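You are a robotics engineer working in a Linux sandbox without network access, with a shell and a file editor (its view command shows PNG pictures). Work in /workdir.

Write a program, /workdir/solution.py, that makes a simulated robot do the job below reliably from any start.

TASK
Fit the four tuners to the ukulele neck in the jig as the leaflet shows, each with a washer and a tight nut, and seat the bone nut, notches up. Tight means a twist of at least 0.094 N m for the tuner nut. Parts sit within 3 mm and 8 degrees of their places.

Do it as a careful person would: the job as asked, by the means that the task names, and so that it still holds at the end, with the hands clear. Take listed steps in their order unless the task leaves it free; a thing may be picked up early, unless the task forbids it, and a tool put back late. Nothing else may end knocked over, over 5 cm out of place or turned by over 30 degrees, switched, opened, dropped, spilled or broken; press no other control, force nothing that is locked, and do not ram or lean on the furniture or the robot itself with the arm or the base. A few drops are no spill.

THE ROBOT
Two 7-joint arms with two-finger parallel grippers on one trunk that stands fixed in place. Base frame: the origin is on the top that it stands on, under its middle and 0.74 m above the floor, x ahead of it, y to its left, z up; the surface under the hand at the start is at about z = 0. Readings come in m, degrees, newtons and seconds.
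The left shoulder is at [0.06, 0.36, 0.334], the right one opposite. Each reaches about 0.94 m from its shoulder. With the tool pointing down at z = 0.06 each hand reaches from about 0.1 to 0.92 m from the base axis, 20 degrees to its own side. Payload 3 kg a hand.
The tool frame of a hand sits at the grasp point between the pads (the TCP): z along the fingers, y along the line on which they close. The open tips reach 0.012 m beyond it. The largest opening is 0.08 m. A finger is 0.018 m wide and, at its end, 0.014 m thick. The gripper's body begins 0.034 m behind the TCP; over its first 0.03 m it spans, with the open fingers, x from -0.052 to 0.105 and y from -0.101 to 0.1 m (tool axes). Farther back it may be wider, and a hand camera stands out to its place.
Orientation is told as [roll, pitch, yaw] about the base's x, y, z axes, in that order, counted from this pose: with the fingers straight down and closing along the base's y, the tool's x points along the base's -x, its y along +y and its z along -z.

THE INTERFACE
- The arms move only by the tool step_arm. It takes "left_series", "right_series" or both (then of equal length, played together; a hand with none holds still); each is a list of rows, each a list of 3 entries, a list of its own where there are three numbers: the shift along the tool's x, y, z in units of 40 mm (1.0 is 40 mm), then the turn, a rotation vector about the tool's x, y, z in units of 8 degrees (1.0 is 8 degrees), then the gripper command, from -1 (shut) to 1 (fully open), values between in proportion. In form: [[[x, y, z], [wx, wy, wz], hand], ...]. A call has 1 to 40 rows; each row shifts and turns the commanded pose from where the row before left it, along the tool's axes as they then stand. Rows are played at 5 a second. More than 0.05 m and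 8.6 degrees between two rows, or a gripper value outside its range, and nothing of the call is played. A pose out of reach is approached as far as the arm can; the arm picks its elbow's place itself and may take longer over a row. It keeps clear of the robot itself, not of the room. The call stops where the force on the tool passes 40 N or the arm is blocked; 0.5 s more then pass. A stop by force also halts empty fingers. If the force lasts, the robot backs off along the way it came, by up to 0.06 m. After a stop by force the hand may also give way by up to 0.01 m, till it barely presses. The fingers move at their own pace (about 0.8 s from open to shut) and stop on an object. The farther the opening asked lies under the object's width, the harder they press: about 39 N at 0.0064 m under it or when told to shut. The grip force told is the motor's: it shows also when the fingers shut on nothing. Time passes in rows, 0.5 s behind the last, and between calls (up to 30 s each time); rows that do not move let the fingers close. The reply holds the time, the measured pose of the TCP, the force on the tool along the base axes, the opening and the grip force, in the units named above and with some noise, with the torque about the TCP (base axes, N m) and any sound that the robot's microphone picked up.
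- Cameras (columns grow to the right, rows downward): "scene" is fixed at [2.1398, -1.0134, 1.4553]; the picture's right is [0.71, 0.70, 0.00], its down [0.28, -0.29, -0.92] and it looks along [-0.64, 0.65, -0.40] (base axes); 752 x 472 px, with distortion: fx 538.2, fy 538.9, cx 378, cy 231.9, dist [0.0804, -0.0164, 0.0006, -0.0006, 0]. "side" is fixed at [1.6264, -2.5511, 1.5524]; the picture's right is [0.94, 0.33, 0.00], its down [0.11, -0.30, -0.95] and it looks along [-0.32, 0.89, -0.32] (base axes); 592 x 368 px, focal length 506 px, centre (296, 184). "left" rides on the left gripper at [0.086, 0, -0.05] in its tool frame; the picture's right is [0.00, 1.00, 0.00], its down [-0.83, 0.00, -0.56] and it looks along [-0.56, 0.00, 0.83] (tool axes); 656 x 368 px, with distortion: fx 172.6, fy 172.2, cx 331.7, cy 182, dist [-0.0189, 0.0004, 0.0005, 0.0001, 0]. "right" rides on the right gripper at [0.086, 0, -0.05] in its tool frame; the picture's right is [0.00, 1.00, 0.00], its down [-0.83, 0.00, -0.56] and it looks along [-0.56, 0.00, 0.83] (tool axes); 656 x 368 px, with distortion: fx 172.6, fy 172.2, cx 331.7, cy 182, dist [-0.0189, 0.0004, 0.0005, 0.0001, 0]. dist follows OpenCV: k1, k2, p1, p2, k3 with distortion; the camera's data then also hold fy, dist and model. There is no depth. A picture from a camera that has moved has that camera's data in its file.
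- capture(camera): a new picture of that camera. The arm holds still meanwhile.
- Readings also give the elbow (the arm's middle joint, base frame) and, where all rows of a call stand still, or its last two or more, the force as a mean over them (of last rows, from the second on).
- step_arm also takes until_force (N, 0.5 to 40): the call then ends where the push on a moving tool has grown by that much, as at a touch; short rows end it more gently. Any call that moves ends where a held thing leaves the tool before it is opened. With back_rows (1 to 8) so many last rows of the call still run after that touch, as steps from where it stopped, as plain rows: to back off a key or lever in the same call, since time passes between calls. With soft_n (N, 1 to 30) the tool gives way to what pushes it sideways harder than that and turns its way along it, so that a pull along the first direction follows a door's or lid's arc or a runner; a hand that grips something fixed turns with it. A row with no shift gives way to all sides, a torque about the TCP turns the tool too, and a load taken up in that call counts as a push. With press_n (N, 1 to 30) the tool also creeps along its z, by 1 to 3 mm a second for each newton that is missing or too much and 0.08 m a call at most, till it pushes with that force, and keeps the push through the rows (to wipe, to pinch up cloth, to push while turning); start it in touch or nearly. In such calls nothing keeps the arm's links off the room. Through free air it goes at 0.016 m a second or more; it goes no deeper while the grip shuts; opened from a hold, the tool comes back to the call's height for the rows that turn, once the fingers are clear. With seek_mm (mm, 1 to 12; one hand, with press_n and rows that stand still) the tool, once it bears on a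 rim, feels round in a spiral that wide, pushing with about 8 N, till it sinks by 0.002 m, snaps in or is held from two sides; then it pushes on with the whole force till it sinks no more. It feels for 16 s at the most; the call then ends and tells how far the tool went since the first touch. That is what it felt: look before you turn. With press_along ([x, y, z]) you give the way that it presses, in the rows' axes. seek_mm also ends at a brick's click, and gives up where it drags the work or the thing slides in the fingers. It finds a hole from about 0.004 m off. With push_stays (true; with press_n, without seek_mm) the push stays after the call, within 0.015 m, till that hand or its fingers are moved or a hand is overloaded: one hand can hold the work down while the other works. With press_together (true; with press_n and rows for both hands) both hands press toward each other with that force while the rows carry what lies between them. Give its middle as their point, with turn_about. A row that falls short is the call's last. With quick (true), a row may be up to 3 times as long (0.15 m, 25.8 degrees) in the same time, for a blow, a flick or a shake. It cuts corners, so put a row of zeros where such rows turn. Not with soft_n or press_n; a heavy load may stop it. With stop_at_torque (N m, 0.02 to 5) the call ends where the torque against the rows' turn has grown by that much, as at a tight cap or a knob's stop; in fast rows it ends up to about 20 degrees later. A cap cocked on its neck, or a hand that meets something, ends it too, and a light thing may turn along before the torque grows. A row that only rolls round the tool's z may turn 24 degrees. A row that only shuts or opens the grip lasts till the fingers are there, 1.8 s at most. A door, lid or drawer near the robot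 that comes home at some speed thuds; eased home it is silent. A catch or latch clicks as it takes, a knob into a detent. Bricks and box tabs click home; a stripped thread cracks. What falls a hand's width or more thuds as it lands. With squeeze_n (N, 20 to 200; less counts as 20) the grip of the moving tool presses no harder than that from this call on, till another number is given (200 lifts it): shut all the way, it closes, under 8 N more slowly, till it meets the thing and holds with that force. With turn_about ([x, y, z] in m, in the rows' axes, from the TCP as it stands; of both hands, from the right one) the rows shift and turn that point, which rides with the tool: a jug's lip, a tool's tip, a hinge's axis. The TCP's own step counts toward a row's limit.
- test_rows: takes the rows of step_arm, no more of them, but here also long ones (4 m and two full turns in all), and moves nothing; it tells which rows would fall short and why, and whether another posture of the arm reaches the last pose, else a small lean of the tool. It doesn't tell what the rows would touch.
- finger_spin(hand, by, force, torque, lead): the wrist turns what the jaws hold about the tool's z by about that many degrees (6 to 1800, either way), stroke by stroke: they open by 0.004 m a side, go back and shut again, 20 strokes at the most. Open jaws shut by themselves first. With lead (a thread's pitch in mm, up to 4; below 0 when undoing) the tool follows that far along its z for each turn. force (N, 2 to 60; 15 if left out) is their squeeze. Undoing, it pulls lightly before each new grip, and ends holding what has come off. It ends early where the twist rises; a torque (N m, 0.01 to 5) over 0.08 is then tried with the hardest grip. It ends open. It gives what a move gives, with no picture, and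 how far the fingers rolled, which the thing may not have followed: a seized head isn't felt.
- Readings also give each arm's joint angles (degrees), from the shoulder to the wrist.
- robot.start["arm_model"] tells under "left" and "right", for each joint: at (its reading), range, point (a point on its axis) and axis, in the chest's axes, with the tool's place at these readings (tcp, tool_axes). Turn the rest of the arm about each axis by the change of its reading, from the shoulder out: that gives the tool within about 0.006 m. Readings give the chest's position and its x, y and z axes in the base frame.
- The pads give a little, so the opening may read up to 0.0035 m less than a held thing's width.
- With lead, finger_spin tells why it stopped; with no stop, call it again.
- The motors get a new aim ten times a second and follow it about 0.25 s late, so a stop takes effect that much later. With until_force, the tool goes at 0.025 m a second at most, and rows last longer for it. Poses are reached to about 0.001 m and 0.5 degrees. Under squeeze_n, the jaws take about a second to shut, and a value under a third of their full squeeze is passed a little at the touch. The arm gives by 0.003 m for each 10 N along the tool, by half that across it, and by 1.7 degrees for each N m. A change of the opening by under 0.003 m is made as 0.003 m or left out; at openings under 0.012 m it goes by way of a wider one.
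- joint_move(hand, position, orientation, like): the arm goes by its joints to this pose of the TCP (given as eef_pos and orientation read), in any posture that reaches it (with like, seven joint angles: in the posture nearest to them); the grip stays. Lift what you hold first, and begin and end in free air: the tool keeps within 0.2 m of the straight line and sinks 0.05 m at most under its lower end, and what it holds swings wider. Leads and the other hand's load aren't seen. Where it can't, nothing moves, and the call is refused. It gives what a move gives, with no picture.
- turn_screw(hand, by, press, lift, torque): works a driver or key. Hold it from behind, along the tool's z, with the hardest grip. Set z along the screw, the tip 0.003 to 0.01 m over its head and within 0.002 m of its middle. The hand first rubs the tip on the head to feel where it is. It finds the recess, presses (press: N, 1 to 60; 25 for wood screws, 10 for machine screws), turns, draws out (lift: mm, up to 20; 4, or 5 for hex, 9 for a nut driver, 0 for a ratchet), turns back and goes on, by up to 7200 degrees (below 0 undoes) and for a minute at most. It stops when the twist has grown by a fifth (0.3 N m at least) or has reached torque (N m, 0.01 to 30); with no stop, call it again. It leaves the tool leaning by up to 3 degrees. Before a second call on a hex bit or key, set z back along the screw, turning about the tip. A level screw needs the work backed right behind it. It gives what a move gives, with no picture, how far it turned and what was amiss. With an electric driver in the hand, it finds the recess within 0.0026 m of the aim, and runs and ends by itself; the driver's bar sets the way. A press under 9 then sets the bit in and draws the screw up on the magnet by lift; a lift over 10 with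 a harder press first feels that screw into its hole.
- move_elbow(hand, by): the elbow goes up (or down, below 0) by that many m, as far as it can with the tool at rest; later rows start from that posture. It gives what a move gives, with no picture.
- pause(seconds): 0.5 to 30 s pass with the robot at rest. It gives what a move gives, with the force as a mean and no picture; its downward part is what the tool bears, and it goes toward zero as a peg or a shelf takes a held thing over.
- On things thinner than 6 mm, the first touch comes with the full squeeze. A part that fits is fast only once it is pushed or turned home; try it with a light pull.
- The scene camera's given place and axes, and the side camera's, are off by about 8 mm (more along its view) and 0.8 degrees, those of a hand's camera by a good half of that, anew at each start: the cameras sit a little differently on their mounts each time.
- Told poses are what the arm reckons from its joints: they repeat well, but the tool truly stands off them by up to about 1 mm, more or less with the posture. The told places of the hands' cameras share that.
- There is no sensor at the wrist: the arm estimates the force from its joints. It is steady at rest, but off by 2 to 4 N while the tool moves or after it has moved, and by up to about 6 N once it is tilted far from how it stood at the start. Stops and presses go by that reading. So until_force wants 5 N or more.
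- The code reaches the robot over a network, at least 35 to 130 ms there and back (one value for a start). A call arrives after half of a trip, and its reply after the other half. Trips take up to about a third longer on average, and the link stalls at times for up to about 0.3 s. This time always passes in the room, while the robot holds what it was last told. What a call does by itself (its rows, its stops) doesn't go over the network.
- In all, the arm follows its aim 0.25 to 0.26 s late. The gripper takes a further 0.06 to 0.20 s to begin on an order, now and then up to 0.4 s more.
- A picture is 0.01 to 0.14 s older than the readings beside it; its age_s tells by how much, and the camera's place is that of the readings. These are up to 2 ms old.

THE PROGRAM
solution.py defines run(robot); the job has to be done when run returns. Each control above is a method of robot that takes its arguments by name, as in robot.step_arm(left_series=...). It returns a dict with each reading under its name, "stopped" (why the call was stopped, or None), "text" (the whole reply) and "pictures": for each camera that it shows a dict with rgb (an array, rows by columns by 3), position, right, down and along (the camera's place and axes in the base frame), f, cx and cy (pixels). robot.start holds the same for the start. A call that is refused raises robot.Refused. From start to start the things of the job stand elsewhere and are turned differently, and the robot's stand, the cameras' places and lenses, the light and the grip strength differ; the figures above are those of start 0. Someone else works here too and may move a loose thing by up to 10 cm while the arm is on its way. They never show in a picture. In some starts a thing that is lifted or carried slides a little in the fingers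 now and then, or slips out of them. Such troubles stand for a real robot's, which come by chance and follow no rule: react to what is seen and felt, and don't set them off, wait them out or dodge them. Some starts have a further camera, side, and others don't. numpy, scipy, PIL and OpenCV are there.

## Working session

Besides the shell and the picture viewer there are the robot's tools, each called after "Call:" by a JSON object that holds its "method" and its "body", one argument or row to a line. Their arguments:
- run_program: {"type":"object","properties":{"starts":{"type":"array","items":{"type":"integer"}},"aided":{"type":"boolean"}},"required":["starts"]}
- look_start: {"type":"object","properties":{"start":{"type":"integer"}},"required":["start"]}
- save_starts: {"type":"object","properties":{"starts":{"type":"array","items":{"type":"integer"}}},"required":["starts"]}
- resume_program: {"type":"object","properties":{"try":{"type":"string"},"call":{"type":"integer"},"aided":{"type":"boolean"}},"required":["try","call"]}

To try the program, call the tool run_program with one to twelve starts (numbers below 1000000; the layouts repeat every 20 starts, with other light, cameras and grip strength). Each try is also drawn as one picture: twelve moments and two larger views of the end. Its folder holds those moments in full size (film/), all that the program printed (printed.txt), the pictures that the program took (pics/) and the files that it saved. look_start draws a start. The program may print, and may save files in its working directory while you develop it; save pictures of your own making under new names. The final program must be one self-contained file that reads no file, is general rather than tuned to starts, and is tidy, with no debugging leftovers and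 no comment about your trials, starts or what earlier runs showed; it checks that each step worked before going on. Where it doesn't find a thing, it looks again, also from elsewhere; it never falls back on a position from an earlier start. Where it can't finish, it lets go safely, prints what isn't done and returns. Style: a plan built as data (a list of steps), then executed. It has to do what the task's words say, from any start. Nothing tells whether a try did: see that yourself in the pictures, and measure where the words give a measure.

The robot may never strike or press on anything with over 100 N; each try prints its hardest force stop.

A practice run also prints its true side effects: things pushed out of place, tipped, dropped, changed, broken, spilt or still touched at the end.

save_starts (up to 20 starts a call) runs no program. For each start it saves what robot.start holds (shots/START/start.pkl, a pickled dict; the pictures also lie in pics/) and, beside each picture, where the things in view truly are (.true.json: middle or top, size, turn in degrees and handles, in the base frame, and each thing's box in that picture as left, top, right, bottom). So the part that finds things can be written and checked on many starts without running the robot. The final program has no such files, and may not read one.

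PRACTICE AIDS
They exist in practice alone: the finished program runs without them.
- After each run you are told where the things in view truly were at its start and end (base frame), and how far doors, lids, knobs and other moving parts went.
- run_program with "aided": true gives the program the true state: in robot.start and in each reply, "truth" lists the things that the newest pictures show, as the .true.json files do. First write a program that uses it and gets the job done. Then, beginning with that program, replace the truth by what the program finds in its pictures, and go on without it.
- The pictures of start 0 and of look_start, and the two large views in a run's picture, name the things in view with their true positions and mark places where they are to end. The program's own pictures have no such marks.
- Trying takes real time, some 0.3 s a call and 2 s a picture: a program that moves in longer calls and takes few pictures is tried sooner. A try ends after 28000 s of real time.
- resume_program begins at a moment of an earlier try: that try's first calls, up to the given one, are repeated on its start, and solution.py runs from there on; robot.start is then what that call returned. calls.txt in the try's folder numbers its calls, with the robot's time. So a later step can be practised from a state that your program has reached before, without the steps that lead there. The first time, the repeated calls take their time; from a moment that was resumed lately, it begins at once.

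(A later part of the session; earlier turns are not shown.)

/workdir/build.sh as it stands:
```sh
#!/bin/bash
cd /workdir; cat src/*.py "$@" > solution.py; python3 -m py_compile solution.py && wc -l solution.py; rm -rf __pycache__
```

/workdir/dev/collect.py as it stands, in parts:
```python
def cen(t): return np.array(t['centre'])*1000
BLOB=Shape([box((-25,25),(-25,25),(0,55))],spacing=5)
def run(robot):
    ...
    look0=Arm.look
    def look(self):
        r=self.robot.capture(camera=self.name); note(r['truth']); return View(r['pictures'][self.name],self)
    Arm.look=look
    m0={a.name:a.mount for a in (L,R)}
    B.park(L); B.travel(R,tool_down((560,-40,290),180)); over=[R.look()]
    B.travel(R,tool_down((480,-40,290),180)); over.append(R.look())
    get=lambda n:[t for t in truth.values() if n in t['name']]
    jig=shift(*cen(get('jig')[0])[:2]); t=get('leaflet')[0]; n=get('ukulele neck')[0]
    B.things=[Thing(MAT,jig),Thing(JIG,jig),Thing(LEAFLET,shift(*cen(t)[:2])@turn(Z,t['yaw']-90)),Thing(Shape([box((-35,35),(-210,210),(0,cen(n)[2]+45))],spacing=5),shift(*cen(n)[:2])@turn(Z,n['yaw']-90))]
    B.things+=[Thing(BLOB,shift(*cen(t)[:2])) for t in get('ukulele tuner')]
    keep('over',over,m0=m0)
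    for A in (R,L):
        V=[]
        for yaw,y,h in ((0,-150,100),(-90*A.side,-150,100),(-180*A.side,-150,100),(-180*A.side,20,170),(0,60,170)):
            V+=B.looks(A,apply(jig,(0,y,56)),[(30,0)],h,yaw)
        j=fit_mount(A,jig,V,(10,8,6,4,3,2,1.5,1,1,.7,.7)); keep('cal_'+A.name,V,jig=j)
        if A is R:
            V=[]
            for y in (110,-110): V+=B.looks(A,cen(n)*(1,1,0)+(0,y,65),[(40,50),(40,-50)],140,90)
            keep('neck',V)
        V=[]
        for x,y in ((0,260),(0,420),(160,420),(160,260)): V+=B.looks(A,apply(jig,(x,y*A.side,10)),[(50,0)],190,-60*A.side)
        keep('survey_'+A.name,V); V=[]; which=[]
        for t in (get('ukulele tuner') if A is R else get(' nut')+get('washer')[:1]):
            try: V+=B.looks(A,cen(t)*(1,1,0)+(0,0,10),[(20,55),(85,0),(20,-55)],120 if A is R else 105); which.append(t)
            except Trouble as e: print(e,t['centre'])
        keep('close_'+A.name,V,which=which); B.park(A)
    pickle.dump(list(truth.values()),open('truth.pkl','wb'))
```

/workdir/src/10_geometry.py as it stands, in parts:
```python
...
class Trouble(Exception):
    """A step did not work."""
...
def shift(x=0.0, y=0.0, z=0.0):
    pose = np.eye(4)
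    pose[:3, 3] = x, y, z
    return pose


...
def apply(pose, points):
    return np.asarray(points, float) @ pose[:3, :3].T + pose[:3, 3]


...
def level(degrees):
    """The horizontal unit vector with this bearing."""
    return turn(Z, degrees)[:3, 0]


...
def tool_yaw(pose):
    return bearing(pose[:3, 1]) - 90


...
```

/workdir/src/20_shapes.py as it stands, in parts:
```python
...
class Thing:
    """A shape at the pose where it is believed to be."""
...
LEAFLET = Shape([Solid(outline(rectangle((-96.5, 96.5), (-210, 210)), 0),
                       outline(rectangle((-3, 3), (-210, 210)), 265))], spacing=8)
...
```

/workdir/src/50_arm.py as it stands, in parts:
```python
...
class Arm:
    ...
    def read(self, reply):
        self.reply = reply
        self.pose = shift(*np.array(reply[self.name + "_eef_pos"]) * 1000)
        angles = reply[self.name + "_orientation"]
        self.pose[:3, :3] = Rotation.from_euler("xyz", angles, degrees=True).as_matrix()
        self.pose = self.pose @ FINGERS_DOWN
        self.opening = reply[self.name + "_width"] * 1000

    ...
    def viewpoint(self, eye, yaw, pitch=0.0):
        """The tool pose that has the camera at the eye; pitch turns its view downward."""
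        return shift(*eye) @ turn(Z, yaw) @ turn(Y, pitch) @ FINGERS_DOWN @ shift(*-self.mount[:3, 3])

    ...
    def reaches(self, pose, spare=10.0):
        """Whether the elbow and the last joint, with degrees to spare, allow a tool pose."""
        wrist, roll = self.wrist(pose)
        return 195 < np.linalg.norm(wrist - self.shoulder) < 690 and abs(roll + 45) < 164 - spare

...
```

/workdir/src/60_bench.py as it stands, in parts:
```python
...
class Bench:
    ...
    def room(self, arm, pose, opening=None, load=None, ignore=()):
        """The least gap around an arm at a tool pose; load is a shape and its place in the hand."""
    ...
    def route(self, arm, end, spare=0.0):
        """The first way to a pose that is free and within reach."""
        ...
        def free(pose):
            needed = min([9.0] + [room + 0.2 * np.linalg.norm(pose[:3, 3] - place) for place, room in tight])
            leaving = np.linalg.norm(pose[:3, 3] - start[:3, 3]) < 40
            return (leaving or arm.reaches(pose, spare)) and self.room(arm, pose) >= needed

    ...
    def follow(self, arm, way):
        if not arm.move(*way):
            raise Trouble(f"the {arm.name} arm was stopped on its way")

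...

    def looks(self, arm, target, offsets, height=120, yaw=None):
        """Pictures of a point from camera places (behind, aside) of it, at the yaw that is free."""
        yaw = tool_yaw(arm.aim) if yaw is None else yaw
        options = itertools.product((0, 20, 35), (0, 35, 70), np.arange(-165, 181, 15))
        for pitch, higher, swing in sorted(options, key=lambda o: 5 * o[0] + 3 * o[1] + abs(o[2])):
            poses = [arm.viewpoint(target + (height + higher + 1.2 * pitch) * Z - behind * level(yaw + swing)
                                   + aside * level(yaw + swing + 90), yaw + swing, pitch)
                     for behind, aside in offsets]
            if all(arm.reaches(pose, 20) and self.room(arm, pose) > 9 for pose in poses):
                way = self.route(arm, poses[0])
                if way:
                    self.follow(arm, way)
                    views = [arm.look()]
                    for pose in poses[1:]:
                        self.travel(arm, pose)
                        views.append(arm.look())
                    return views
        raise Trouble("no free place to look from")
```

View /workdir/v/a.png

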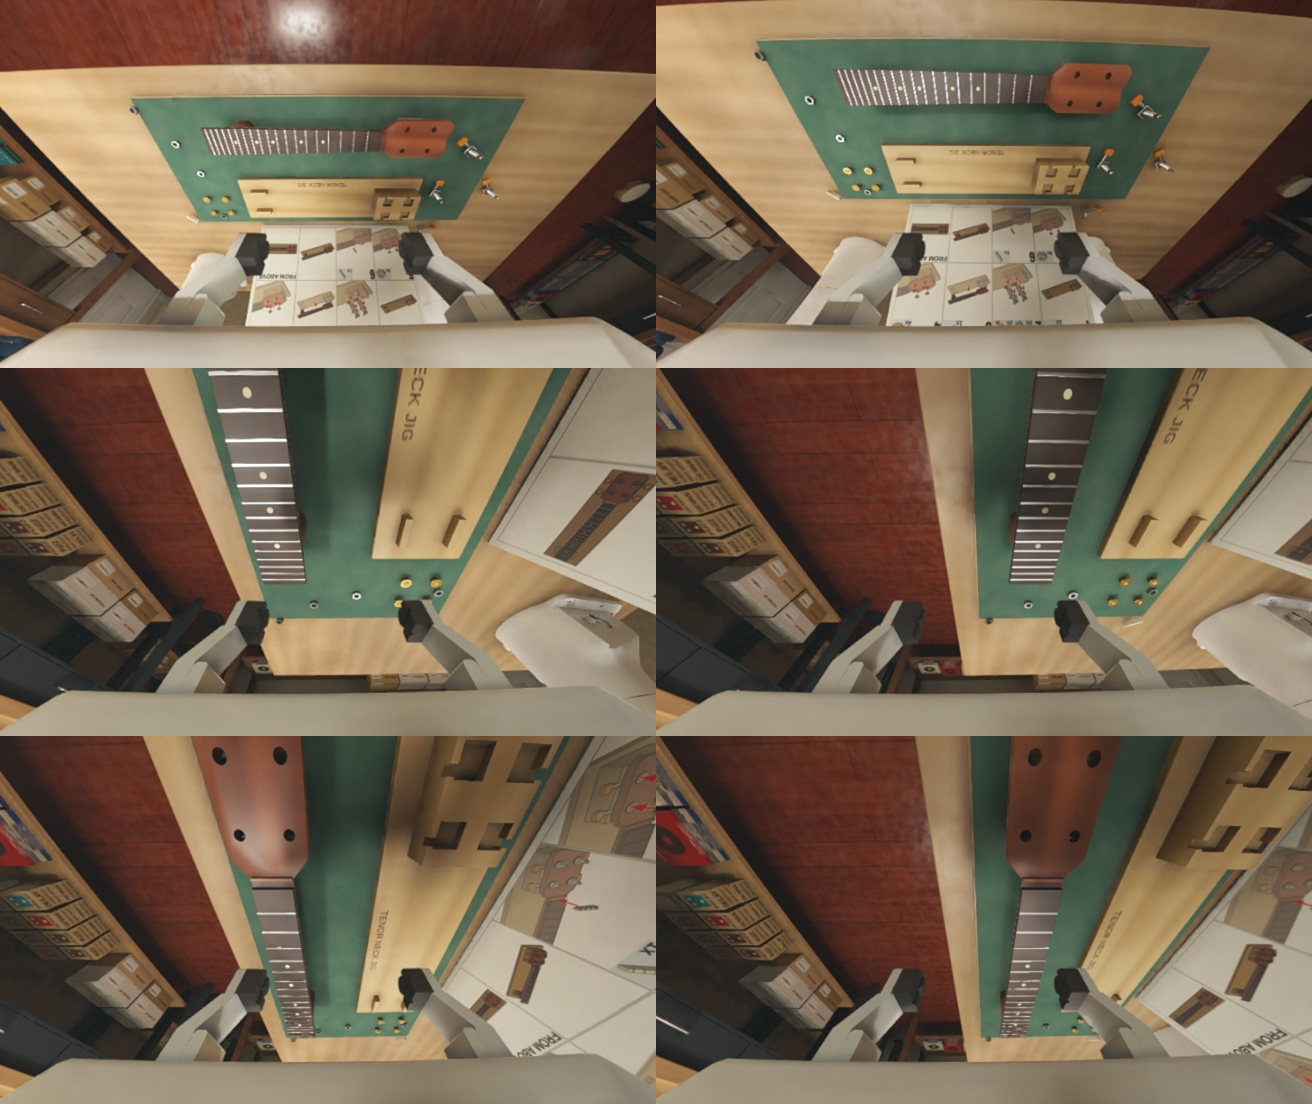

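View /workdir/v/b.png

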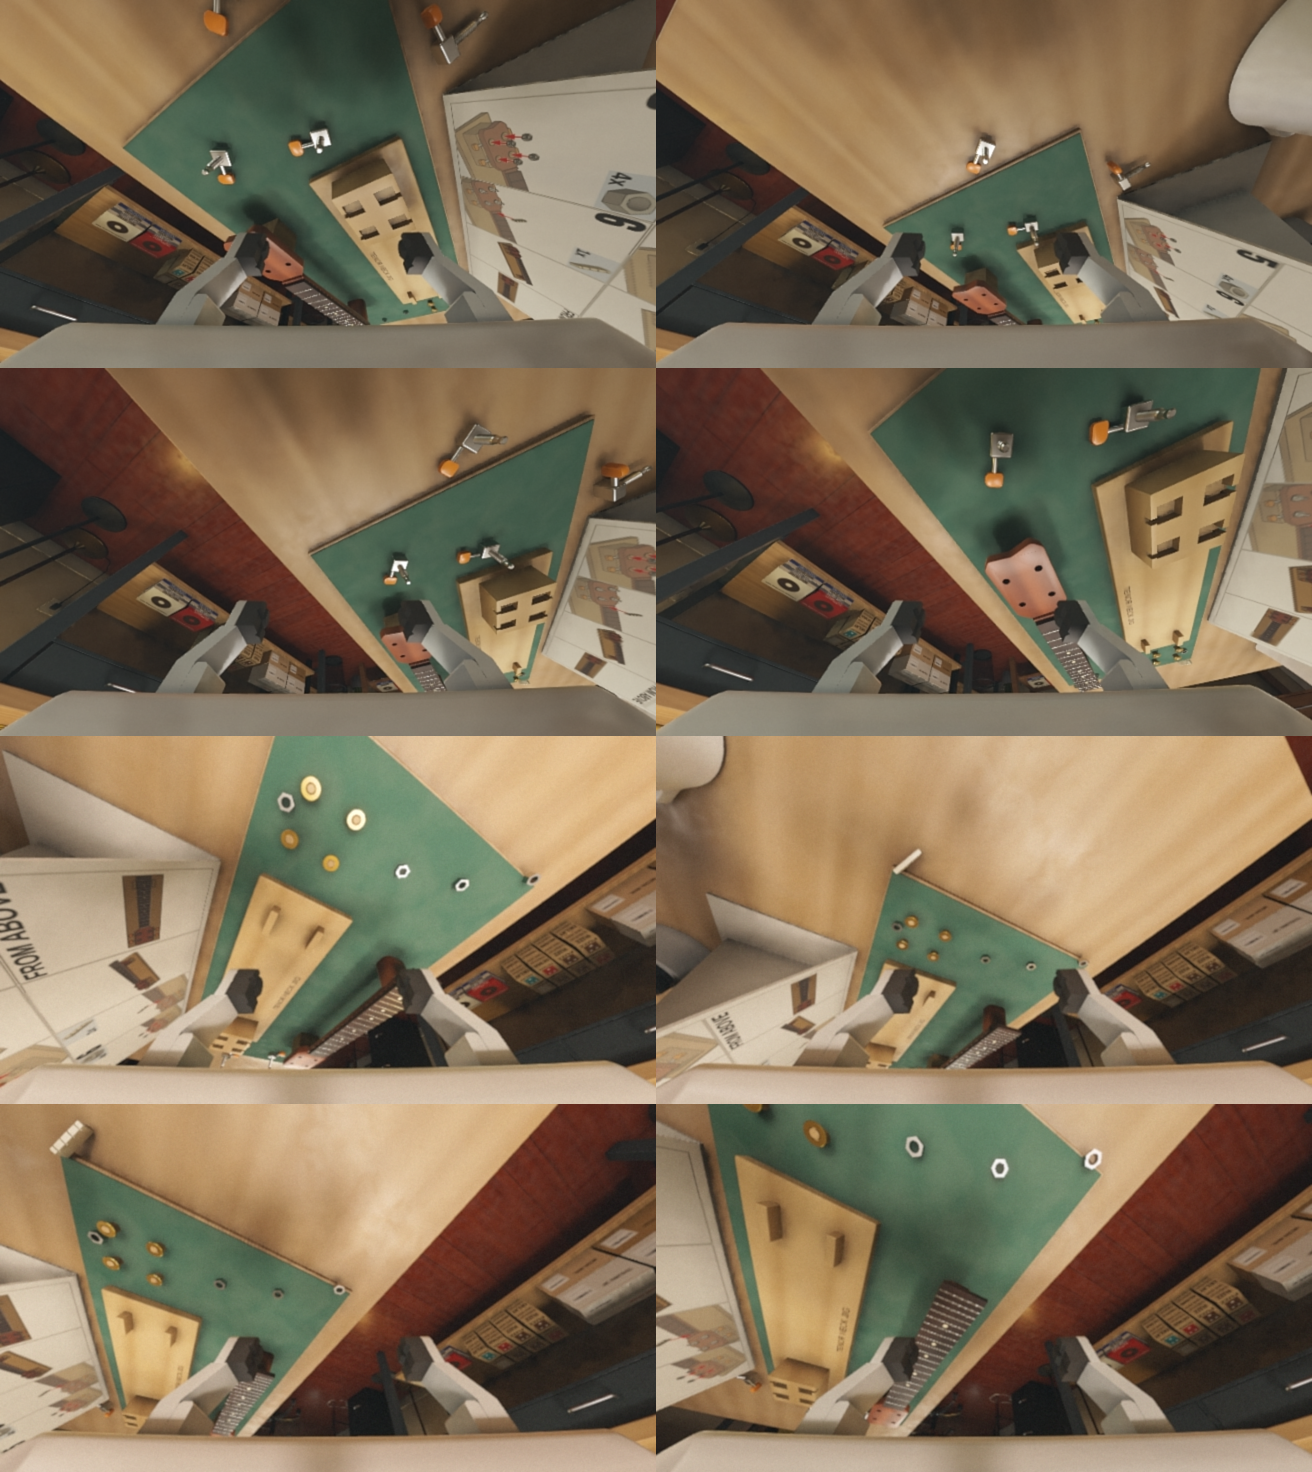

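```bash
cd /workdir && python3 - <<'E'
s=open('src/60_bench.py').read()
i=s.index('    def looks(')
s=s[:i]+'''    def looks(self, arm, target, offsets, height=120, yaw=None, count=None):
        """Pictures of a point from camera places (behind, aside) of it, at a yaw that is free."""
        yaw = tool_yaw(arm.aim) if yaw is None else yaw
        count = count or len(offsets)
        options = itertools.product((0, 20, 35), (0, 35, 70), np.arange(-165, 181, 15))
        for pitch, higher, swing in sorted(options, key=lambda o: 5 * o[0] + 3 * o[1] + abs(o[2])):
            poses = [arm.viewpoint(target + (height + higher + 1.2 * pitch) * Z - behind * level(yaw + swing)
                                   + aside * level(yaw + swing + 90), yaw + swing, pitch)
                     for behind, aside in offsets]
            poses = [pose for pose in poses if arm.reaches(pose, 20) and self.room(arm, pose) > 9][:count]
            way = len(poses) == count and self.route(arm, poses[0])
            if way:
                self.follow(arm, way)
                views = [arm.look()]
                for pose in poses[1:]:
                    way = self.route(arm, pose)
                    if way:
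                        self.follow(arm, way)
                        views.append(arm.look())
                return views
        raise Trouble("no free place to look from")


AROUND = [(20, 55), (85, 0), (20, -55), (0, 0), (85, 65), (85, -65), (140, 0)]

'''
open('src/60_bench.py','w').write(s)
s=open('dev/collect.py').read()
s=s.replace("t=get('leaflet')[0]; n=get('ukulele neck')[0]","t=(get('leaflet') or [dict(centre=(cen(get('jig')[0])-(205,0,0))/1000,yaw=90,guess=1)])[0]; n=get('ukulele neck')[0]")
s=s.replace("    B.things+=[Thing(BLOB","    if 'guess' in t: B.things+=[Thing(LEAFLET,shift(*cen(t)[:2])@shift(0,y)) for y in (-30,30)]\n    B.things+=[Thing(BLOB")
s=s.replace("for y in (110,-110): V+=B.looks(A,cen(n)*(1,1,0)+(0,y,65),[(40,50),(40,-50)],140,90)","for y in (50,-170): V+=B.looks(A,cen(n)*(1,1,0)+y*level(n['yaw']%180)+(0,0,60),[(40,50),(40,-50)],140,90)")
s=s.replace("for x,y in ((0,260),(0,420),(160,420),(160,260)): V+=B.looks(A,apply(jig,(x,y*A.side,10)),[(50,0)],190,-60*A.side)","for x,y,w in ((160,350,-90),(160,470,-90),(-20,470,-90),(-20,350,-90),(70,290,0)): V+=B.looks(A,apply(jig,(x,y*A.side,10)),[(50,0)],190,w*A.side)")
s=s.replace("[(20,55),(85,0),(20,-55)],120 if A is R else 105); which.append(t)","AROUND,120 if A is R else 105,count=3); which+=[t]*(len(V)-len(which))")
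open('dev/collect.py','w').write(s)
E
./build.sh dev/dbg.py dev/collect.py
```

```text
787 solution.py
```

Call:
{"method": "run_program", "body": {
  "starts": [0,1,2,3,4,5,7,8,9,17],
  "aided": true
}}

```text
start 0: the program ran to its end; ended at 159 s after 174 calls; force stops 0; side effects: none; picture: runs/028_start0/film.png
truly, at the start (base frame, m): ukulele tuner middle [0.54, -0.286, 0.032], turned -97.0 degrees; ukulele tuner middle [0.374, -0.408, 0.027], turned 167.0 degrees; ukulele tuner middle [0.327, -0.306, 0.032], turned 10.0 degrees; ukulele tuner middle [0.532, -0.384, 0.032], turned -155.0 degrees; ukulele neck middle [0.54, -0.038, 0.038], turned 90.0 degrees; brass tuner washer middle [0.375, 0.218, 0.019], turned 90.0 degrees; brass tuner washer middle [0.375, 0.264, 0.019], turned 90.0 degrees; white bone nut middle [0.462, 0.306, 0.015], turned 114.0 degrees; tuner nut middle [0.39, 0.262, 0.013], turned -144.0 degrees; tuner nut middle [0.449, 0.212, 0.013], turned 171.0 degrees; tuner nut middle [0.587, 0.224, 0.013], turned 150.0 degrees; tuner nut middle [0.574, 0.317, 0.013], turned 43.0 degrees; ukulele board middle [0.445, -0.04, 0.024], turned 90.0 degrees; maple neck jig middle [0.375, -0.04, 0.033], turned 90.0 degrees
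truly, at the end (base frame, m): ukulele tuner middle [0.54, -0.286, 0.032], turned -97.0 degrees; ukulele tuner middle [0.374, -0.408, 0.027], turned 167.0 degrees; ukulele tuner middle [0.327, -0.306, 0.032], turned 10.0 degrees; ukulele tuner middle [0.532, -0.384, 0.032], turned -155.0 degrees; ukulele neck middle [0.54, -0.038, 0.038], turned 90.0 degrees; brass tuner washer middle [0.375, 0.218, 0.019], turned 90.0 degrees; brass tuner washer middle [0.375, 0.264, 0.019], turned 90.0 degrees; brass tuner washer middle [0.329, 0.218, 0.019], turned 90.0 degrees; brass tuner washer middle [0.329, 0.264, 0.019], turned 90.0 degrees; white bone nut middle [0.462, 0.306, 0.015], turned 114.0 degrees; tuner nut middle [0.39, 0.262, 0.013], turned -144.0 degrees; tuner nut middle [0.449, 0.212, 0.013], turned 171.0 degrees; tuner nut middle [0.587, 0.224, 0.013], turned 150.0 degrees
truly, parts that move: brown carton left bottom flap turns from 90 (shut) to 0 (open) degrees: -1.1 at the start, -1.1 to -1.1 on the way, -1.1 at the end; brown carton right bottom flap turns from 90 (shut) to 0 (open) degrees: 1 at the start, 1 to 1 on the way, 1 at the end

start 1: the program ran to its end; ended at 157 s after 174 calls; force stops 0; side effects: none; picture: runs/028_start1/film.png
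truly, at the start (base frame, m): ukulele tuner middle [0.474, -0.295, 0.022], turned 32.0 degrees; ukulele tuner middle [0.562, -0.237, 0.032], turned 65.0 degrees; ukulele tuner middle [0.499, -0.192, 0.032], turned -84.0 degrees; ukulele tuner middle [0.33, -0.15, 0.032], turned 108.0 degrees; ukulele neck middle [0.61, 0.012, 0.035], turned -96.0 degrees; brass tuner washer middle [0.425, 0.368, 0.019], turned 90.0 degrees; brass tuner washer middle [0.425, 0.414, 0.019], turned 90.0 degrees; brass tuner washer middle [0.379, 0.368, 0.019], turned 90.0 degrees; brass tuner washer middle [0.379, 0.414, 0.019], turned 90.0 degrees; white bone nut middle [0.541, 0.465, 0.015], turned 145.0 degrees; tuner nut middle [0.557, 0.425, 0.013], turned 172.0 degrees; tuner nut middle [0.577, 0.501, 0.003], turned 18.0 degrees; tuner nut middle [0.447, 0.432, 0.013], turned -110.0 degrees; tuner nut middle [0.637, 0.447, 0.013], turned 27.0 degrees; ukulele board middle [0.495, 0.11, 0.024], turned 90.0 degrees; maple neck jig middle [0.425, 0.11, 0.033], turned 90.0 degrees
truly, at the end (base frame, m): ukulele tuner middle [0.474, -0.295, 0.022], turned 32.0 degrees; ukulele tuner middle [0.562, -0.237, 0.032], turned 65.0 degrees; ukulele tuner middle [0.499, -0.192, 0.032], turned -84.0 degrees; ukulele tuner middle [0.33, -0.15, 0.032], turned 108.0 degrees; ukulele neck middle [0.61, 0.012, 0.035], turned -96.0 degrees; brass tuner washer middle [0.425, 0.368, 0.019], turned 90.0 degrees; brass tuner washer middle [0.425, 0.414, 0.019], turned 90.0 degrees; brass tuner washer middle [0.379, 0.368, 0.019], turned 90.0 degrees; brass tuner washer middle [0.379, 0.414, 0.019], turned 90.0 degrees; white bone nut middle [0.541, 0.465, 0.015], turned 145.0 degrees; tuner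 nut middle [0.557, 0.425, 0.013], turned 172.0 degrees; tuner nut middle [0.577, 0.501, 0.003], turned 18.0 degrees; tuner nut middle [0.447, 0.432, 0.013], turned -110.0 degrees
truly, parts that move: brown carton right bottom flap turns from 90 (shut) to 0 (open) degrees: 1 at the start, 1 to 1 on the way, 1 at the end

start 2: the program ran to its end; ended at 150 s after 174 calls; force stops 0; side effects: none; picture: runs/028_start2/film.png
truly, at the start (base frame, m): ukulele tuner middle [0.312, -0.352, 0.025], turned -72.0 degrees; ukulele tuner middle [0.315, -0.267, 0.026], turned -58.0 degrees; ukulele tuner middle [0.488, -0.266, 0.032], turned -85.0 degrees; ukulele tuner middle [0.493, -0.391, 0.011], turned -35.0 degrees; ukulele neck middle [0.59, 0.012, 0.038], turned 90.0 degrees; brass tuner washer middle [0.425, 0.268, 0.019], turned 90.0 degrees; brass tuner washer middle [0.425, 0.314, 0.019], turned 90.0 degrees; brass tuner washer middle [0.379, 0.268, 0.019], turned 90.0 degrees; brass tuner washer middle [0.379, 0.314, 0.019], turned 90.0 degrees; white bone nut middle [0.606, 0.26, 0.015], turned -130.0 degrees; tuner nut middle [0.438, 0.333, 0.013], turned 110.0 degrees; tuner nut middle [0.615, 0.366, 0.013], turned -132.0 degrees; tuner nut middle [0.411, 0.402, 0.003], turned 47.0 degrees; tuner nut middle [0.324, 0.329, 0.003], turned -85.0 degrees; maple neck jig middle [0.425, 0.01, 0.033], turned 90.0 degrees; ukulele board middle [0.495, 0.01, 0.024], turned 90.0 degrees
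truly, at the end (base frame, m): ukulele tuner middle [0.312, -0.352, 0.025], turned -72.0 degrees; ukulele tuner middle [0.315, -0.267, 0.026], turned -58.0 degrees; ukulele tuner middle [0.488, -0.266, 0.032], turned -85.0 degrees; ukulele tuner middle [0.493, -0.391, 0.011], turned -35.0 degrees; ukulele neck middle [0.59, 0.012, 0.038], turned 90.0 degrees; brass tuner washer middle [0.425, 0.268, 0.019], turned 90.0 degrees; brass tuner washer middle [0.425, 0.314, 0.019], turned 90.0 degrees; brass tuner washer middle [0.379, 0.268, 0.019], turned 90.0 degrees; brass tuner washer middle [0.379, 0.314, 0.019], turned 90.0 degrees; white bone nut middle [0.606, 0.26, 0.015], turned -130.0 degrees; tuner nut middle [0.438, 0.333, 0.013], turned 110.0 degrees; tuner nut middle [0.615, 0.366, 0.013], turned -132.0 degrees; tuner nut middle [0.411, 0.402, 0.003], turned 47.0 degrees
truly, parts that move: brown carton right bottom flap turns from 90 (shut) to 0 (open) degrees: 1 at the start, 1 to 1 on the way, 1 at the end

start 3: the program ran to its end; ended at 161 s after 174 calls; force stops 0; side effects: none; picture: runs/028_start3/film.png
truly, at the start (base frame, m): ukulele tuner middle [0.583, -0.31, 0.032], turned -36.0 degrees; ukulele tuner middle [0.327, -0.39, 0.027], turned 42.0 degrees; ukulele tuner middle [0.509, -0.365, 0.032], turned 82.0 degrees; ukulele tuner middle [0.453, -0.375, 0.032], turned 174.0 degrees; ukulele neck middle [0.59, -0.038, 0.038], turned 90.0 degrees; brass tuner washer middle [0.425, 0.218, 0.019], turned 90.0 degrees; brass tuner washer middle [0.425, 0.264, 0.019], turned 90.0 degrees; white bone nut middle [0.486, 0.326, 0.005], turned 90.0 degrees; tuner nut middle [0.615, 0.221, 0.013], turned 11.0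 degrees; tuner nut middle [0.619, 0.258, 0.013], turned 58.0 degrees; ukulele board middle [0.495, -0.04, 0.024], turned 90.0 degrees; maple neck jig middle [0.425, -0.04, 0.033], turned 90.0 degrees
truly, at the end (base frame, m): ukulele tuner middle [0.583, -0.31, 0.032], turned -36.0 degrees; ukulele tuner middle [0.327, -0.39, 0.027], turned 42.0 degrees; ukulele tuner middle [0.509, -0.365, 0.032], turned 82.0 degrees; ukulele tuner middle [0.453, -0.375, 0.032], turned 174.0 degrees; ukulele neck middle [0.59, -0.038, 0.038], turned 90.0 degrees; brass tuner washer middle [0.425, 0.218, 0.019], turned 90.0 degrees; brass tuner washer middle [0.425, 0.264, 0.019], turned 90.0 degrees; brass tuner washer middle [0.379, 0.218, 0.019], turned 90.0 degrees; brass tuner washer middle [0.379, 0.264, 0.019], turned 90.0 degrees; white bone nut middle [0.486, 0.326, 0.005], turned 90.0 degrees; tuner nut middle [0.615, 0.221, 0.013], turned 11.0 degrees
truly, parts that move: brown carton right bottom flap turns from 90 (shut) to 0 (open) degrees: 1 at the start, 1 to 1 on the way, 1 at the end

start 4: the program ran to its end; ended at 154 s after 174 calls; force stops 0; side effects: none; picture: runs/028_start4/film.png
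truly, at the start (base frame, m): ukulele tuner middle [0.29, -0.362, 0.032], turned 158.0 degrees; ukulele tuner middle [0.441, -0.446, 0.022], turned 108.0 degrees; ukulele tuner middle [0.382, -0.333, 0.032], turned 141.0 degrees; ukulele tuner middle [0.379, -0.423, 0.025], turned 153.0 degrees; ukulele neck middle [0.514, -0.081, 0.038], turned 83.0 degrees; brass tuner washer middle [0.375, 0.218, 0.019], turned 90.0 degrees; brass tuner washer middle [0.375, 0.264, 0.019], turned 90.0 degrees; white bone nut middle [0.455, 0.324, 0.013], turned -150.0 degrees; tuner nut middle [0.492, 0.236, 0.013], turned -26.0 degrees; ukulele board middle [0.445, -0.04, 0.024], turned 90.0 degrees; maple neck jig middle [0.375, -0.04, 0.033], turned 90.0 degrees
truly, at the end (base frame, m): ukulele tuner middle [0.29, -0.362, 0.032], turned 158.0 degrees; ukulele tuner middle [0.441, -0.446, 0.022], turned 108.0 degrees; ukulele tuner middle [0.382, -0.333, 0.032], turned 141.0 degrees; ukulele tuner middle [0.379, -0.423, 0.025], turned 153.0 degrees; ukulele neck middle [0.514, -0.081, 0.038], turned 83.0 degrees; brass tuner washer middle [0.375, 0.218, 0.019], turned 90.0 degrees; brass tuner washer middle [0.375, 0.264, 0.019], turned 90.0 degrees; brass tuner washer middle [0.329, 0.218, 0.019], turned 90.0 degrees; brass tuner washer middle [0.329, 0.264, 0.019], turned 90.0 degrees; white bone nut middle [0.455, 0.324, 0.013], turned -150.0 degrees; tuner nut middle [0.332, 0.286, 0.013], turned -129.0 degrees; tuner nut middle [0.341, 0.234, 0.013], turned 116.0 degrees; tuner nut middle [0.492, 0.236, 0.013], turned -26.0 degrees
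truly, parts that move: brown carton left bottom flap turns from 90 (shut) to 0 (open) degrees: -1.1 at the start, -1.1 to -1.1 on the way, -1.1 at the end

start 5: the program ran to its end; ended at 149 s after 178 calls; force stops 0; side effects: none; picture: runs/028_start5/film.png
truly, at the start (base frame, m): ukulele tuner middle [0.528, -0.471, 0.026], turned -40.0 degrees; ukulele tuner middle [0.325, -0.391, 0.028], turned 128.0 degrees; ukulele tuner middle [0.396, -0.479, 0.022], turned 64.0 degrees; ukulele tuner middle [0.578, -0.387, 0.032], turned -71.0 degrees; ukulele neck middle [0.633, -0.074, 0.023], turned 96.0 degrees; brass tuner washer middle [0.425, 0.168, 0.019], turned 90.0 degrees; brass tuner washer middle [0.425, 0.214, 0.019], turned 90.0 degrees; brass tuner washer middle [0.379, 0.168, 0.019], turned 90.0 degrees; brass tuner washer middle [0.379, 0.214, 0.019], turned 90.0 degrees; white bone nut middle [0.411, 0.305, 0.005], turned -135.0 degrees; tuner nut middle [0.483, 0.162, 0.013], turned 154.0 degrees; tuner nut middle [0.45, 0.255, 0.013], turned -135.0 degrees; tuner nut middle [0.529, 0.262, 0.013], turned -48.0 degrees; tuner nut middle [0.314, 0.214, 0.003], turned 2.0 degrees; maple neck jig middle [0.425, -0.09, 0.033], turned 90.0 degrees; ukulele board middle [0.495, -0.09, 0.024], turned 90.0 degrees
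truly, at the end (base frame, m): ukulele tuner middle [0.528, -0.471, 0.026], turned -40.0 degrees; ukulele tuner middle [0.325, -0.391, 0.028], turned 128.0 degrees; ukulele tuner middle [0.396, -0.479, 0.022], turned 64.0 degrees; ukulele tuner middle [0.578, -0.387, 0.032], turned -71.0 degrees; ukulele neck middle [0.633, -0.074, 0.023], turned 96.0 degrees; brass tuner washer middle [0.425, 0.168, 0.019], turned 90.0 degrees; brass tuner washer middle [0.425, 0.214, 0.019], turned 90.0 degrees; brass tuner washer middle [0.379, 0.168, 0.019], turned 90.0 degrees; brass tuner washer middle [0.379, 0.214, 0.019], turned 90.0 degrees; white bone nut middle [0.411, 0.305, 0.005], turned -135.0 degrees; tuner nut middle [0.483, 0.162, 0.013], turned 154.0 degrees; tuner nut middle [0.45, 0.255, 0.013], turned -135.0 degrees; tuner nut middle [0.529, 0.262, 0.013], turned -48.0 degrees; tuner nut middle [0.314, 0.214, 0.003], turned 2.0 degrees
truly, parts that move: brown carton right bottom flap turns from 90 (shut) to 0 (open) degrees: 1 at the start, 1 to 1 on the way, 1 at the end

start 7: the program ran to its end; ended at 156 s after 174 calls; force stops 0; side effects: none; picture: runs/028_start7/film.png
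truly, at the start (base frame, m): ukulele tuner middle [0.567, -0.347, 0.032], turned 8.0 degrees; ukulele tuner middle [0.332, -0.34, 0.032], turned -82.0 degrees; ukulele tuner middle [0.427, -0.367, 0.026], turned 140.0 degrees; ukulele tuner middle [0.352, -0.239, 0.032], turned 42.0 degrees; ukulele neck middle [0.608, 0.048, 0.023], turned 108.0 degrees; brass tuner washer middle [0.425, 0.268, 0.019], turned 90.0 degrees; brass tuner washer middle [0.425, 0.314, 0.019], turned 90.0 degrees; brass tuner washer middle [0.379, 0.268, 0.019], turned 90.0 degrees; brass tuner washer middle [0.379, 0.314, 0.019], turned 90.0 degrees; white bone nut middle [0.365, 0.354, 0.015], turned -31.0 degrees; tuner nut middle [0.406, 0.354, 0.013], turned -65.0 degrees; tuner nut middle [0.324, 0.376, 0.003], turned -51.0 degrees; tuner nut middle [0.325, 0.279, 0.003], turned 138.0 degrees; tuner nut middle [0.505, 0.342, 0.013], turned -178.0 degrees; maple neck jig middle [0.425, 0.01, 0.033], turned 90.0 degrees; ukulele board middle [0.495, 0.01, 0.024], turned 90.0 degrees
truly, at the end (base frame, m): ukulele tuner middle [0.567, -0.347, 0.032], turned 8.0 degrees; ukulele tuner middle [0.332, -0.34, 0.032], turned -82.0 degrees; ukulele tuner middle [0.427, -0.367, 0.026], turned 140.0 degrees; ukulele tuner middle [0.352, -0.239, 0.032], turned 42.0 degrees; ukulele neck middle [0.608, 0.048, 0.023], turned 108.0 degrees; brass tuner washer middle [0.425, 0.268, 0.019], turned 90.0 degrees; brass tuner washer middle [0.425, 0.314, 0.019], turned 90.0 degrees; brass tuner washer middle [0.379, 0.268, 0.019], turned 90.0 degrees; white bone nut middle [0.365, 0.354, 0.015], turned -31.0 degrees; tuner nut middle [0.406, 0.354, 0.013], turned -65.0 degrees; tuner nut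 middle [0.505, 0.342, 0.013], turned -178.0 degrees
truly, parts that move: brown carton right bottom flap turns from 90 (shut) to 0 (open) degrees: 1 at the start, 1 to 1 on the way, 1 at the end

start 8: the program ran to its end; ended at 152 s after 174 calls; force stops 0; side effects: none; picture: runs/028_start8/film.png
truly, at the start (base frame, m): ukulele tuner middle [0.243, -0.321, 0.012], turned -129.0 degrees; ukulele tuner middle [0.404, -0.294, 0.032], turned 75.0 degrees; ukulele tuner middle [0.51, -0.319, 0.032], turned -32.0 degrees; ukulele tuner middle [0.402, -0.426, 0.022], turned -51.0 degrees; ukulele neck middle [0.54, -0.038, 0.038], turned 90.0 degrees; tuner nut middle [0.447, 0.249, 0.013], turned -174.0 degrees; tuner nut middle [0.517, 0.272, 0.013], turned 179.0 degrees; tuner nut middle [0.583, 0.319, 0.013], turned 40.0 degrees; ukulele board middle [0.445, -0.04, 0.024], turned 90.0 degrees; maple neck jig middle [0.375, -0.04, 0.033], turned 90.0 degrees
truly, at the end (base frame, m): ukulele tuner middle [0.243, -0.321, 0.012], turned -129.0 degrees; ukulele tuner middle [0.404, -0.294, 0.032], turned 75.0 degrees; ukulele tuner middle [0.51, -0.319, 0.032], turned -32.0 degrees; ukulele tuner middle [0.402, -0.426, 0.022], turned -51.0 degrees; ukulele neck middle [0.54, -0.038, 0.038], turned 90.0 degrees; brass tuner washer middle [0.375, 0.218, 0.019], turned 90.0 degrees; brass tuner washer middle [0.375, 0.264, 0.019], turned 90.0 degrees; brass tuner washer middle [0.329, 0.218, 0.019], turned 90.0 degrees; brass tuner washer middle [0.329, 0.264, 0.019], turned 90.0 degrees; white bone nut middle [0.301, 0.335, 0.01], turned -23.0 degrees; tuner nut middle [0.447, 0.249, 0.013], turned -174.0 degrees
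truly, parts that move: brown carton right bottom flap turns from 90 (shut) to 0 (open) degrees: 1 at the start, 1 to 1 on the way, 1 at the end

start 9: the program ran to its end; ended at 153 s after 174 calls; force stops 0; side effects: none; picture: runs/028_start9/film.png
truly, at the start (base frame, m): ukulele tuner middle [0.603, -0.347, 0.032], turned 127.0 degrees; ukulele tuner middle [0.497, -0.444, 0.012], turned -59.0 degrees; ukulele tuner middle [0.375, -0.45, 0.022], turned -86.0 degrees; ukulele tuner middle [0.5, -0.28, 0.032], turned 79.0 degrees; ukulele neck middle [0.59, -0.038, 0.038], turned 90.0 degrees; brass tuner washer middle [0.425, 0.218, 0.019], turned 90.0 degrees; brass tuner washer middle [0.425, 0.264, 0.019], turned 90.0 degrees; brass tuner washer middle [0.379, 0.218, 0.019], turned 90.0 degrees; brass tuner washer middle [0.379, 0.264, 0.019], turned 90.0 degrees; white bone nut middle [0.608, 0.204, 0.015], turned 167.0 degrees; tuner nut middle [0.413, 0.271, 0.013], turned 148.0 degrees; tuner nut middle [0.464, 0.302, 0.013], turned 50.0 degrees; tuner nut middle [0.631, 0.312, 0.013], turned -111.0 degrees; tuner nut middle [0.382, 0.353, 0.003], turned 38.0 degrees; maple neck jig middle [0.425, -0.04, 0.033], turned 90.0 degrees; ukulele board middle [0.495, -0.04, 0.024], turned 90.0 degrees
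truly, at the end (base frame, m): ukulele tuner middle [0.603, -0.347, 0.032], turned 127.0 degrees; ukulele tuner middle [0.497, -0.444, 0.012], turned -59.0 degrees; ukulele tuner middle [0.375, -0.45, 0.022], turned -86.0 degrees; ukulele tuner middle [0.5, -0.28, 0.032], turned 79.0 degrees; ukulele neck middle [0.59, -0.038, 0.038], turned 90.0 degrees; brass tuner washer middle [0.425, 0.218, 0.019], turned 90.0 degrees; brass tuner washer middle [0.425, 0.264, 0.019], turned 90.0 degrees; brass tuner washer middle [0.379, 0.218, 0.019], turned 90.0 degrees; brass tuner washer middle [0.379, 0.264, 0.019], turned 90.0 degrees; white bone nut middle [0.608, 0.204, 0.015], turned 167.0 degrees; tuner nut middle [0.413, 0.271, 0.013], turned 148.0 degrees; tuner nut middle [0.464, 0.302, 0.013], turned 50.0 degrees
truly, parts that move: brown carton left bottom flap turns from 90 (shut) to 0 (open) degrees: -1.1 at the start, -1.1 to -1.1 on the way, -1.1 at the end; brown carton right bottom flap turns from 90 (shut) to 0 (open) degrees: 1 at the start, 1 to 1 on the way, 1 at the end

start 17: the program ran to its end; ended at 161 s after 174 calls; force stops 0; side effects: none; picture: runs/028_start17/film.png
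truly, at the start (base frame, m): ukulele tuner middle [0.445, -0.205, 0.032], turned 154.0 degrees; ukulele tuner middle [0.36, -0.286, 0.012], turned -65.0 degrees; ukulele tuner middle [0.575, -0.142, 0.032], turned -169.0 degrees; ukulele tuner middle [0.338, -0.195, 0.032], turned 165.0 degrees; ukulele neck middle [0.605, 0.178, 0.038], turned 92.0 degrees; brass tuner washer middle [0.425, 0.368, 0.019], turned 90.0 degrees; brass tuner washer middle [0.425, 0.414, 0.019], turned 90.0 degrees; brass tuner washer middle [0.379, 0.368, 0.019], turned 90.0 degrees; brass tuner washer middle [0.379, 0.414, 0.019], turned 90.0 degrees; white bone nut middle [0.659, 0.472, 0.003], turned 10.0 degrees; tuner nut middle [0.318, 0.437, 0.003], turned -25.0 degrees; tuner nut middle [0.52, 0.484, 0.003], turned -33.0 degrees; tuner nut middle [0.425, 0.426, 0.013], turned -161.0 degrees; tuner nut middle [0.49, 0.376, 0.013], turned -115.0 degrees; ukulele board middle [0.495, 0.11, 0.024], turned 90.0 degrees; maple neck jig middle [0.425, 0.11, 0.033], turned 90.0 degrees
truly, at the end (base frame, m): ukulele tuner middle [0.445, -0.205, 0.032], turned 154.0 degrees; ukulele tuner middle [0.36, -0.286, 0.012], turned -65.0 degrees; ukulele tuner middle [0.556, -0.215, 0.032], turned -167.0 degrees; ukulele tuner middle [0.338, -0.195, 0.032], turned 165.0 degrees; ukulele neck middle [0.605, 0.178, 0.038], turned 92.0 degrees; brass tuner washer middle [0.425, 0.368, 0.019], turned 90.0 degrees; brass tuner washer middle [0.425, 0.414, 0.019], turned 90.0 degrees; brass tuner washer middle [0.379, 0.368, 0.019], turned 90.0 degrees; brass tuner washer middle [0.379, 0.414, 0.019], turned 90.0 degrees; tuner nut middle [0.52, 0.484, 0.003], turned -33.0 degrees; tuner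 nut middle [0.425, 0.426, 0.013], turned -161.0 degrees; tuner nut middle [0.49, 0.376, 0.013], turned -115.0 degrees
```

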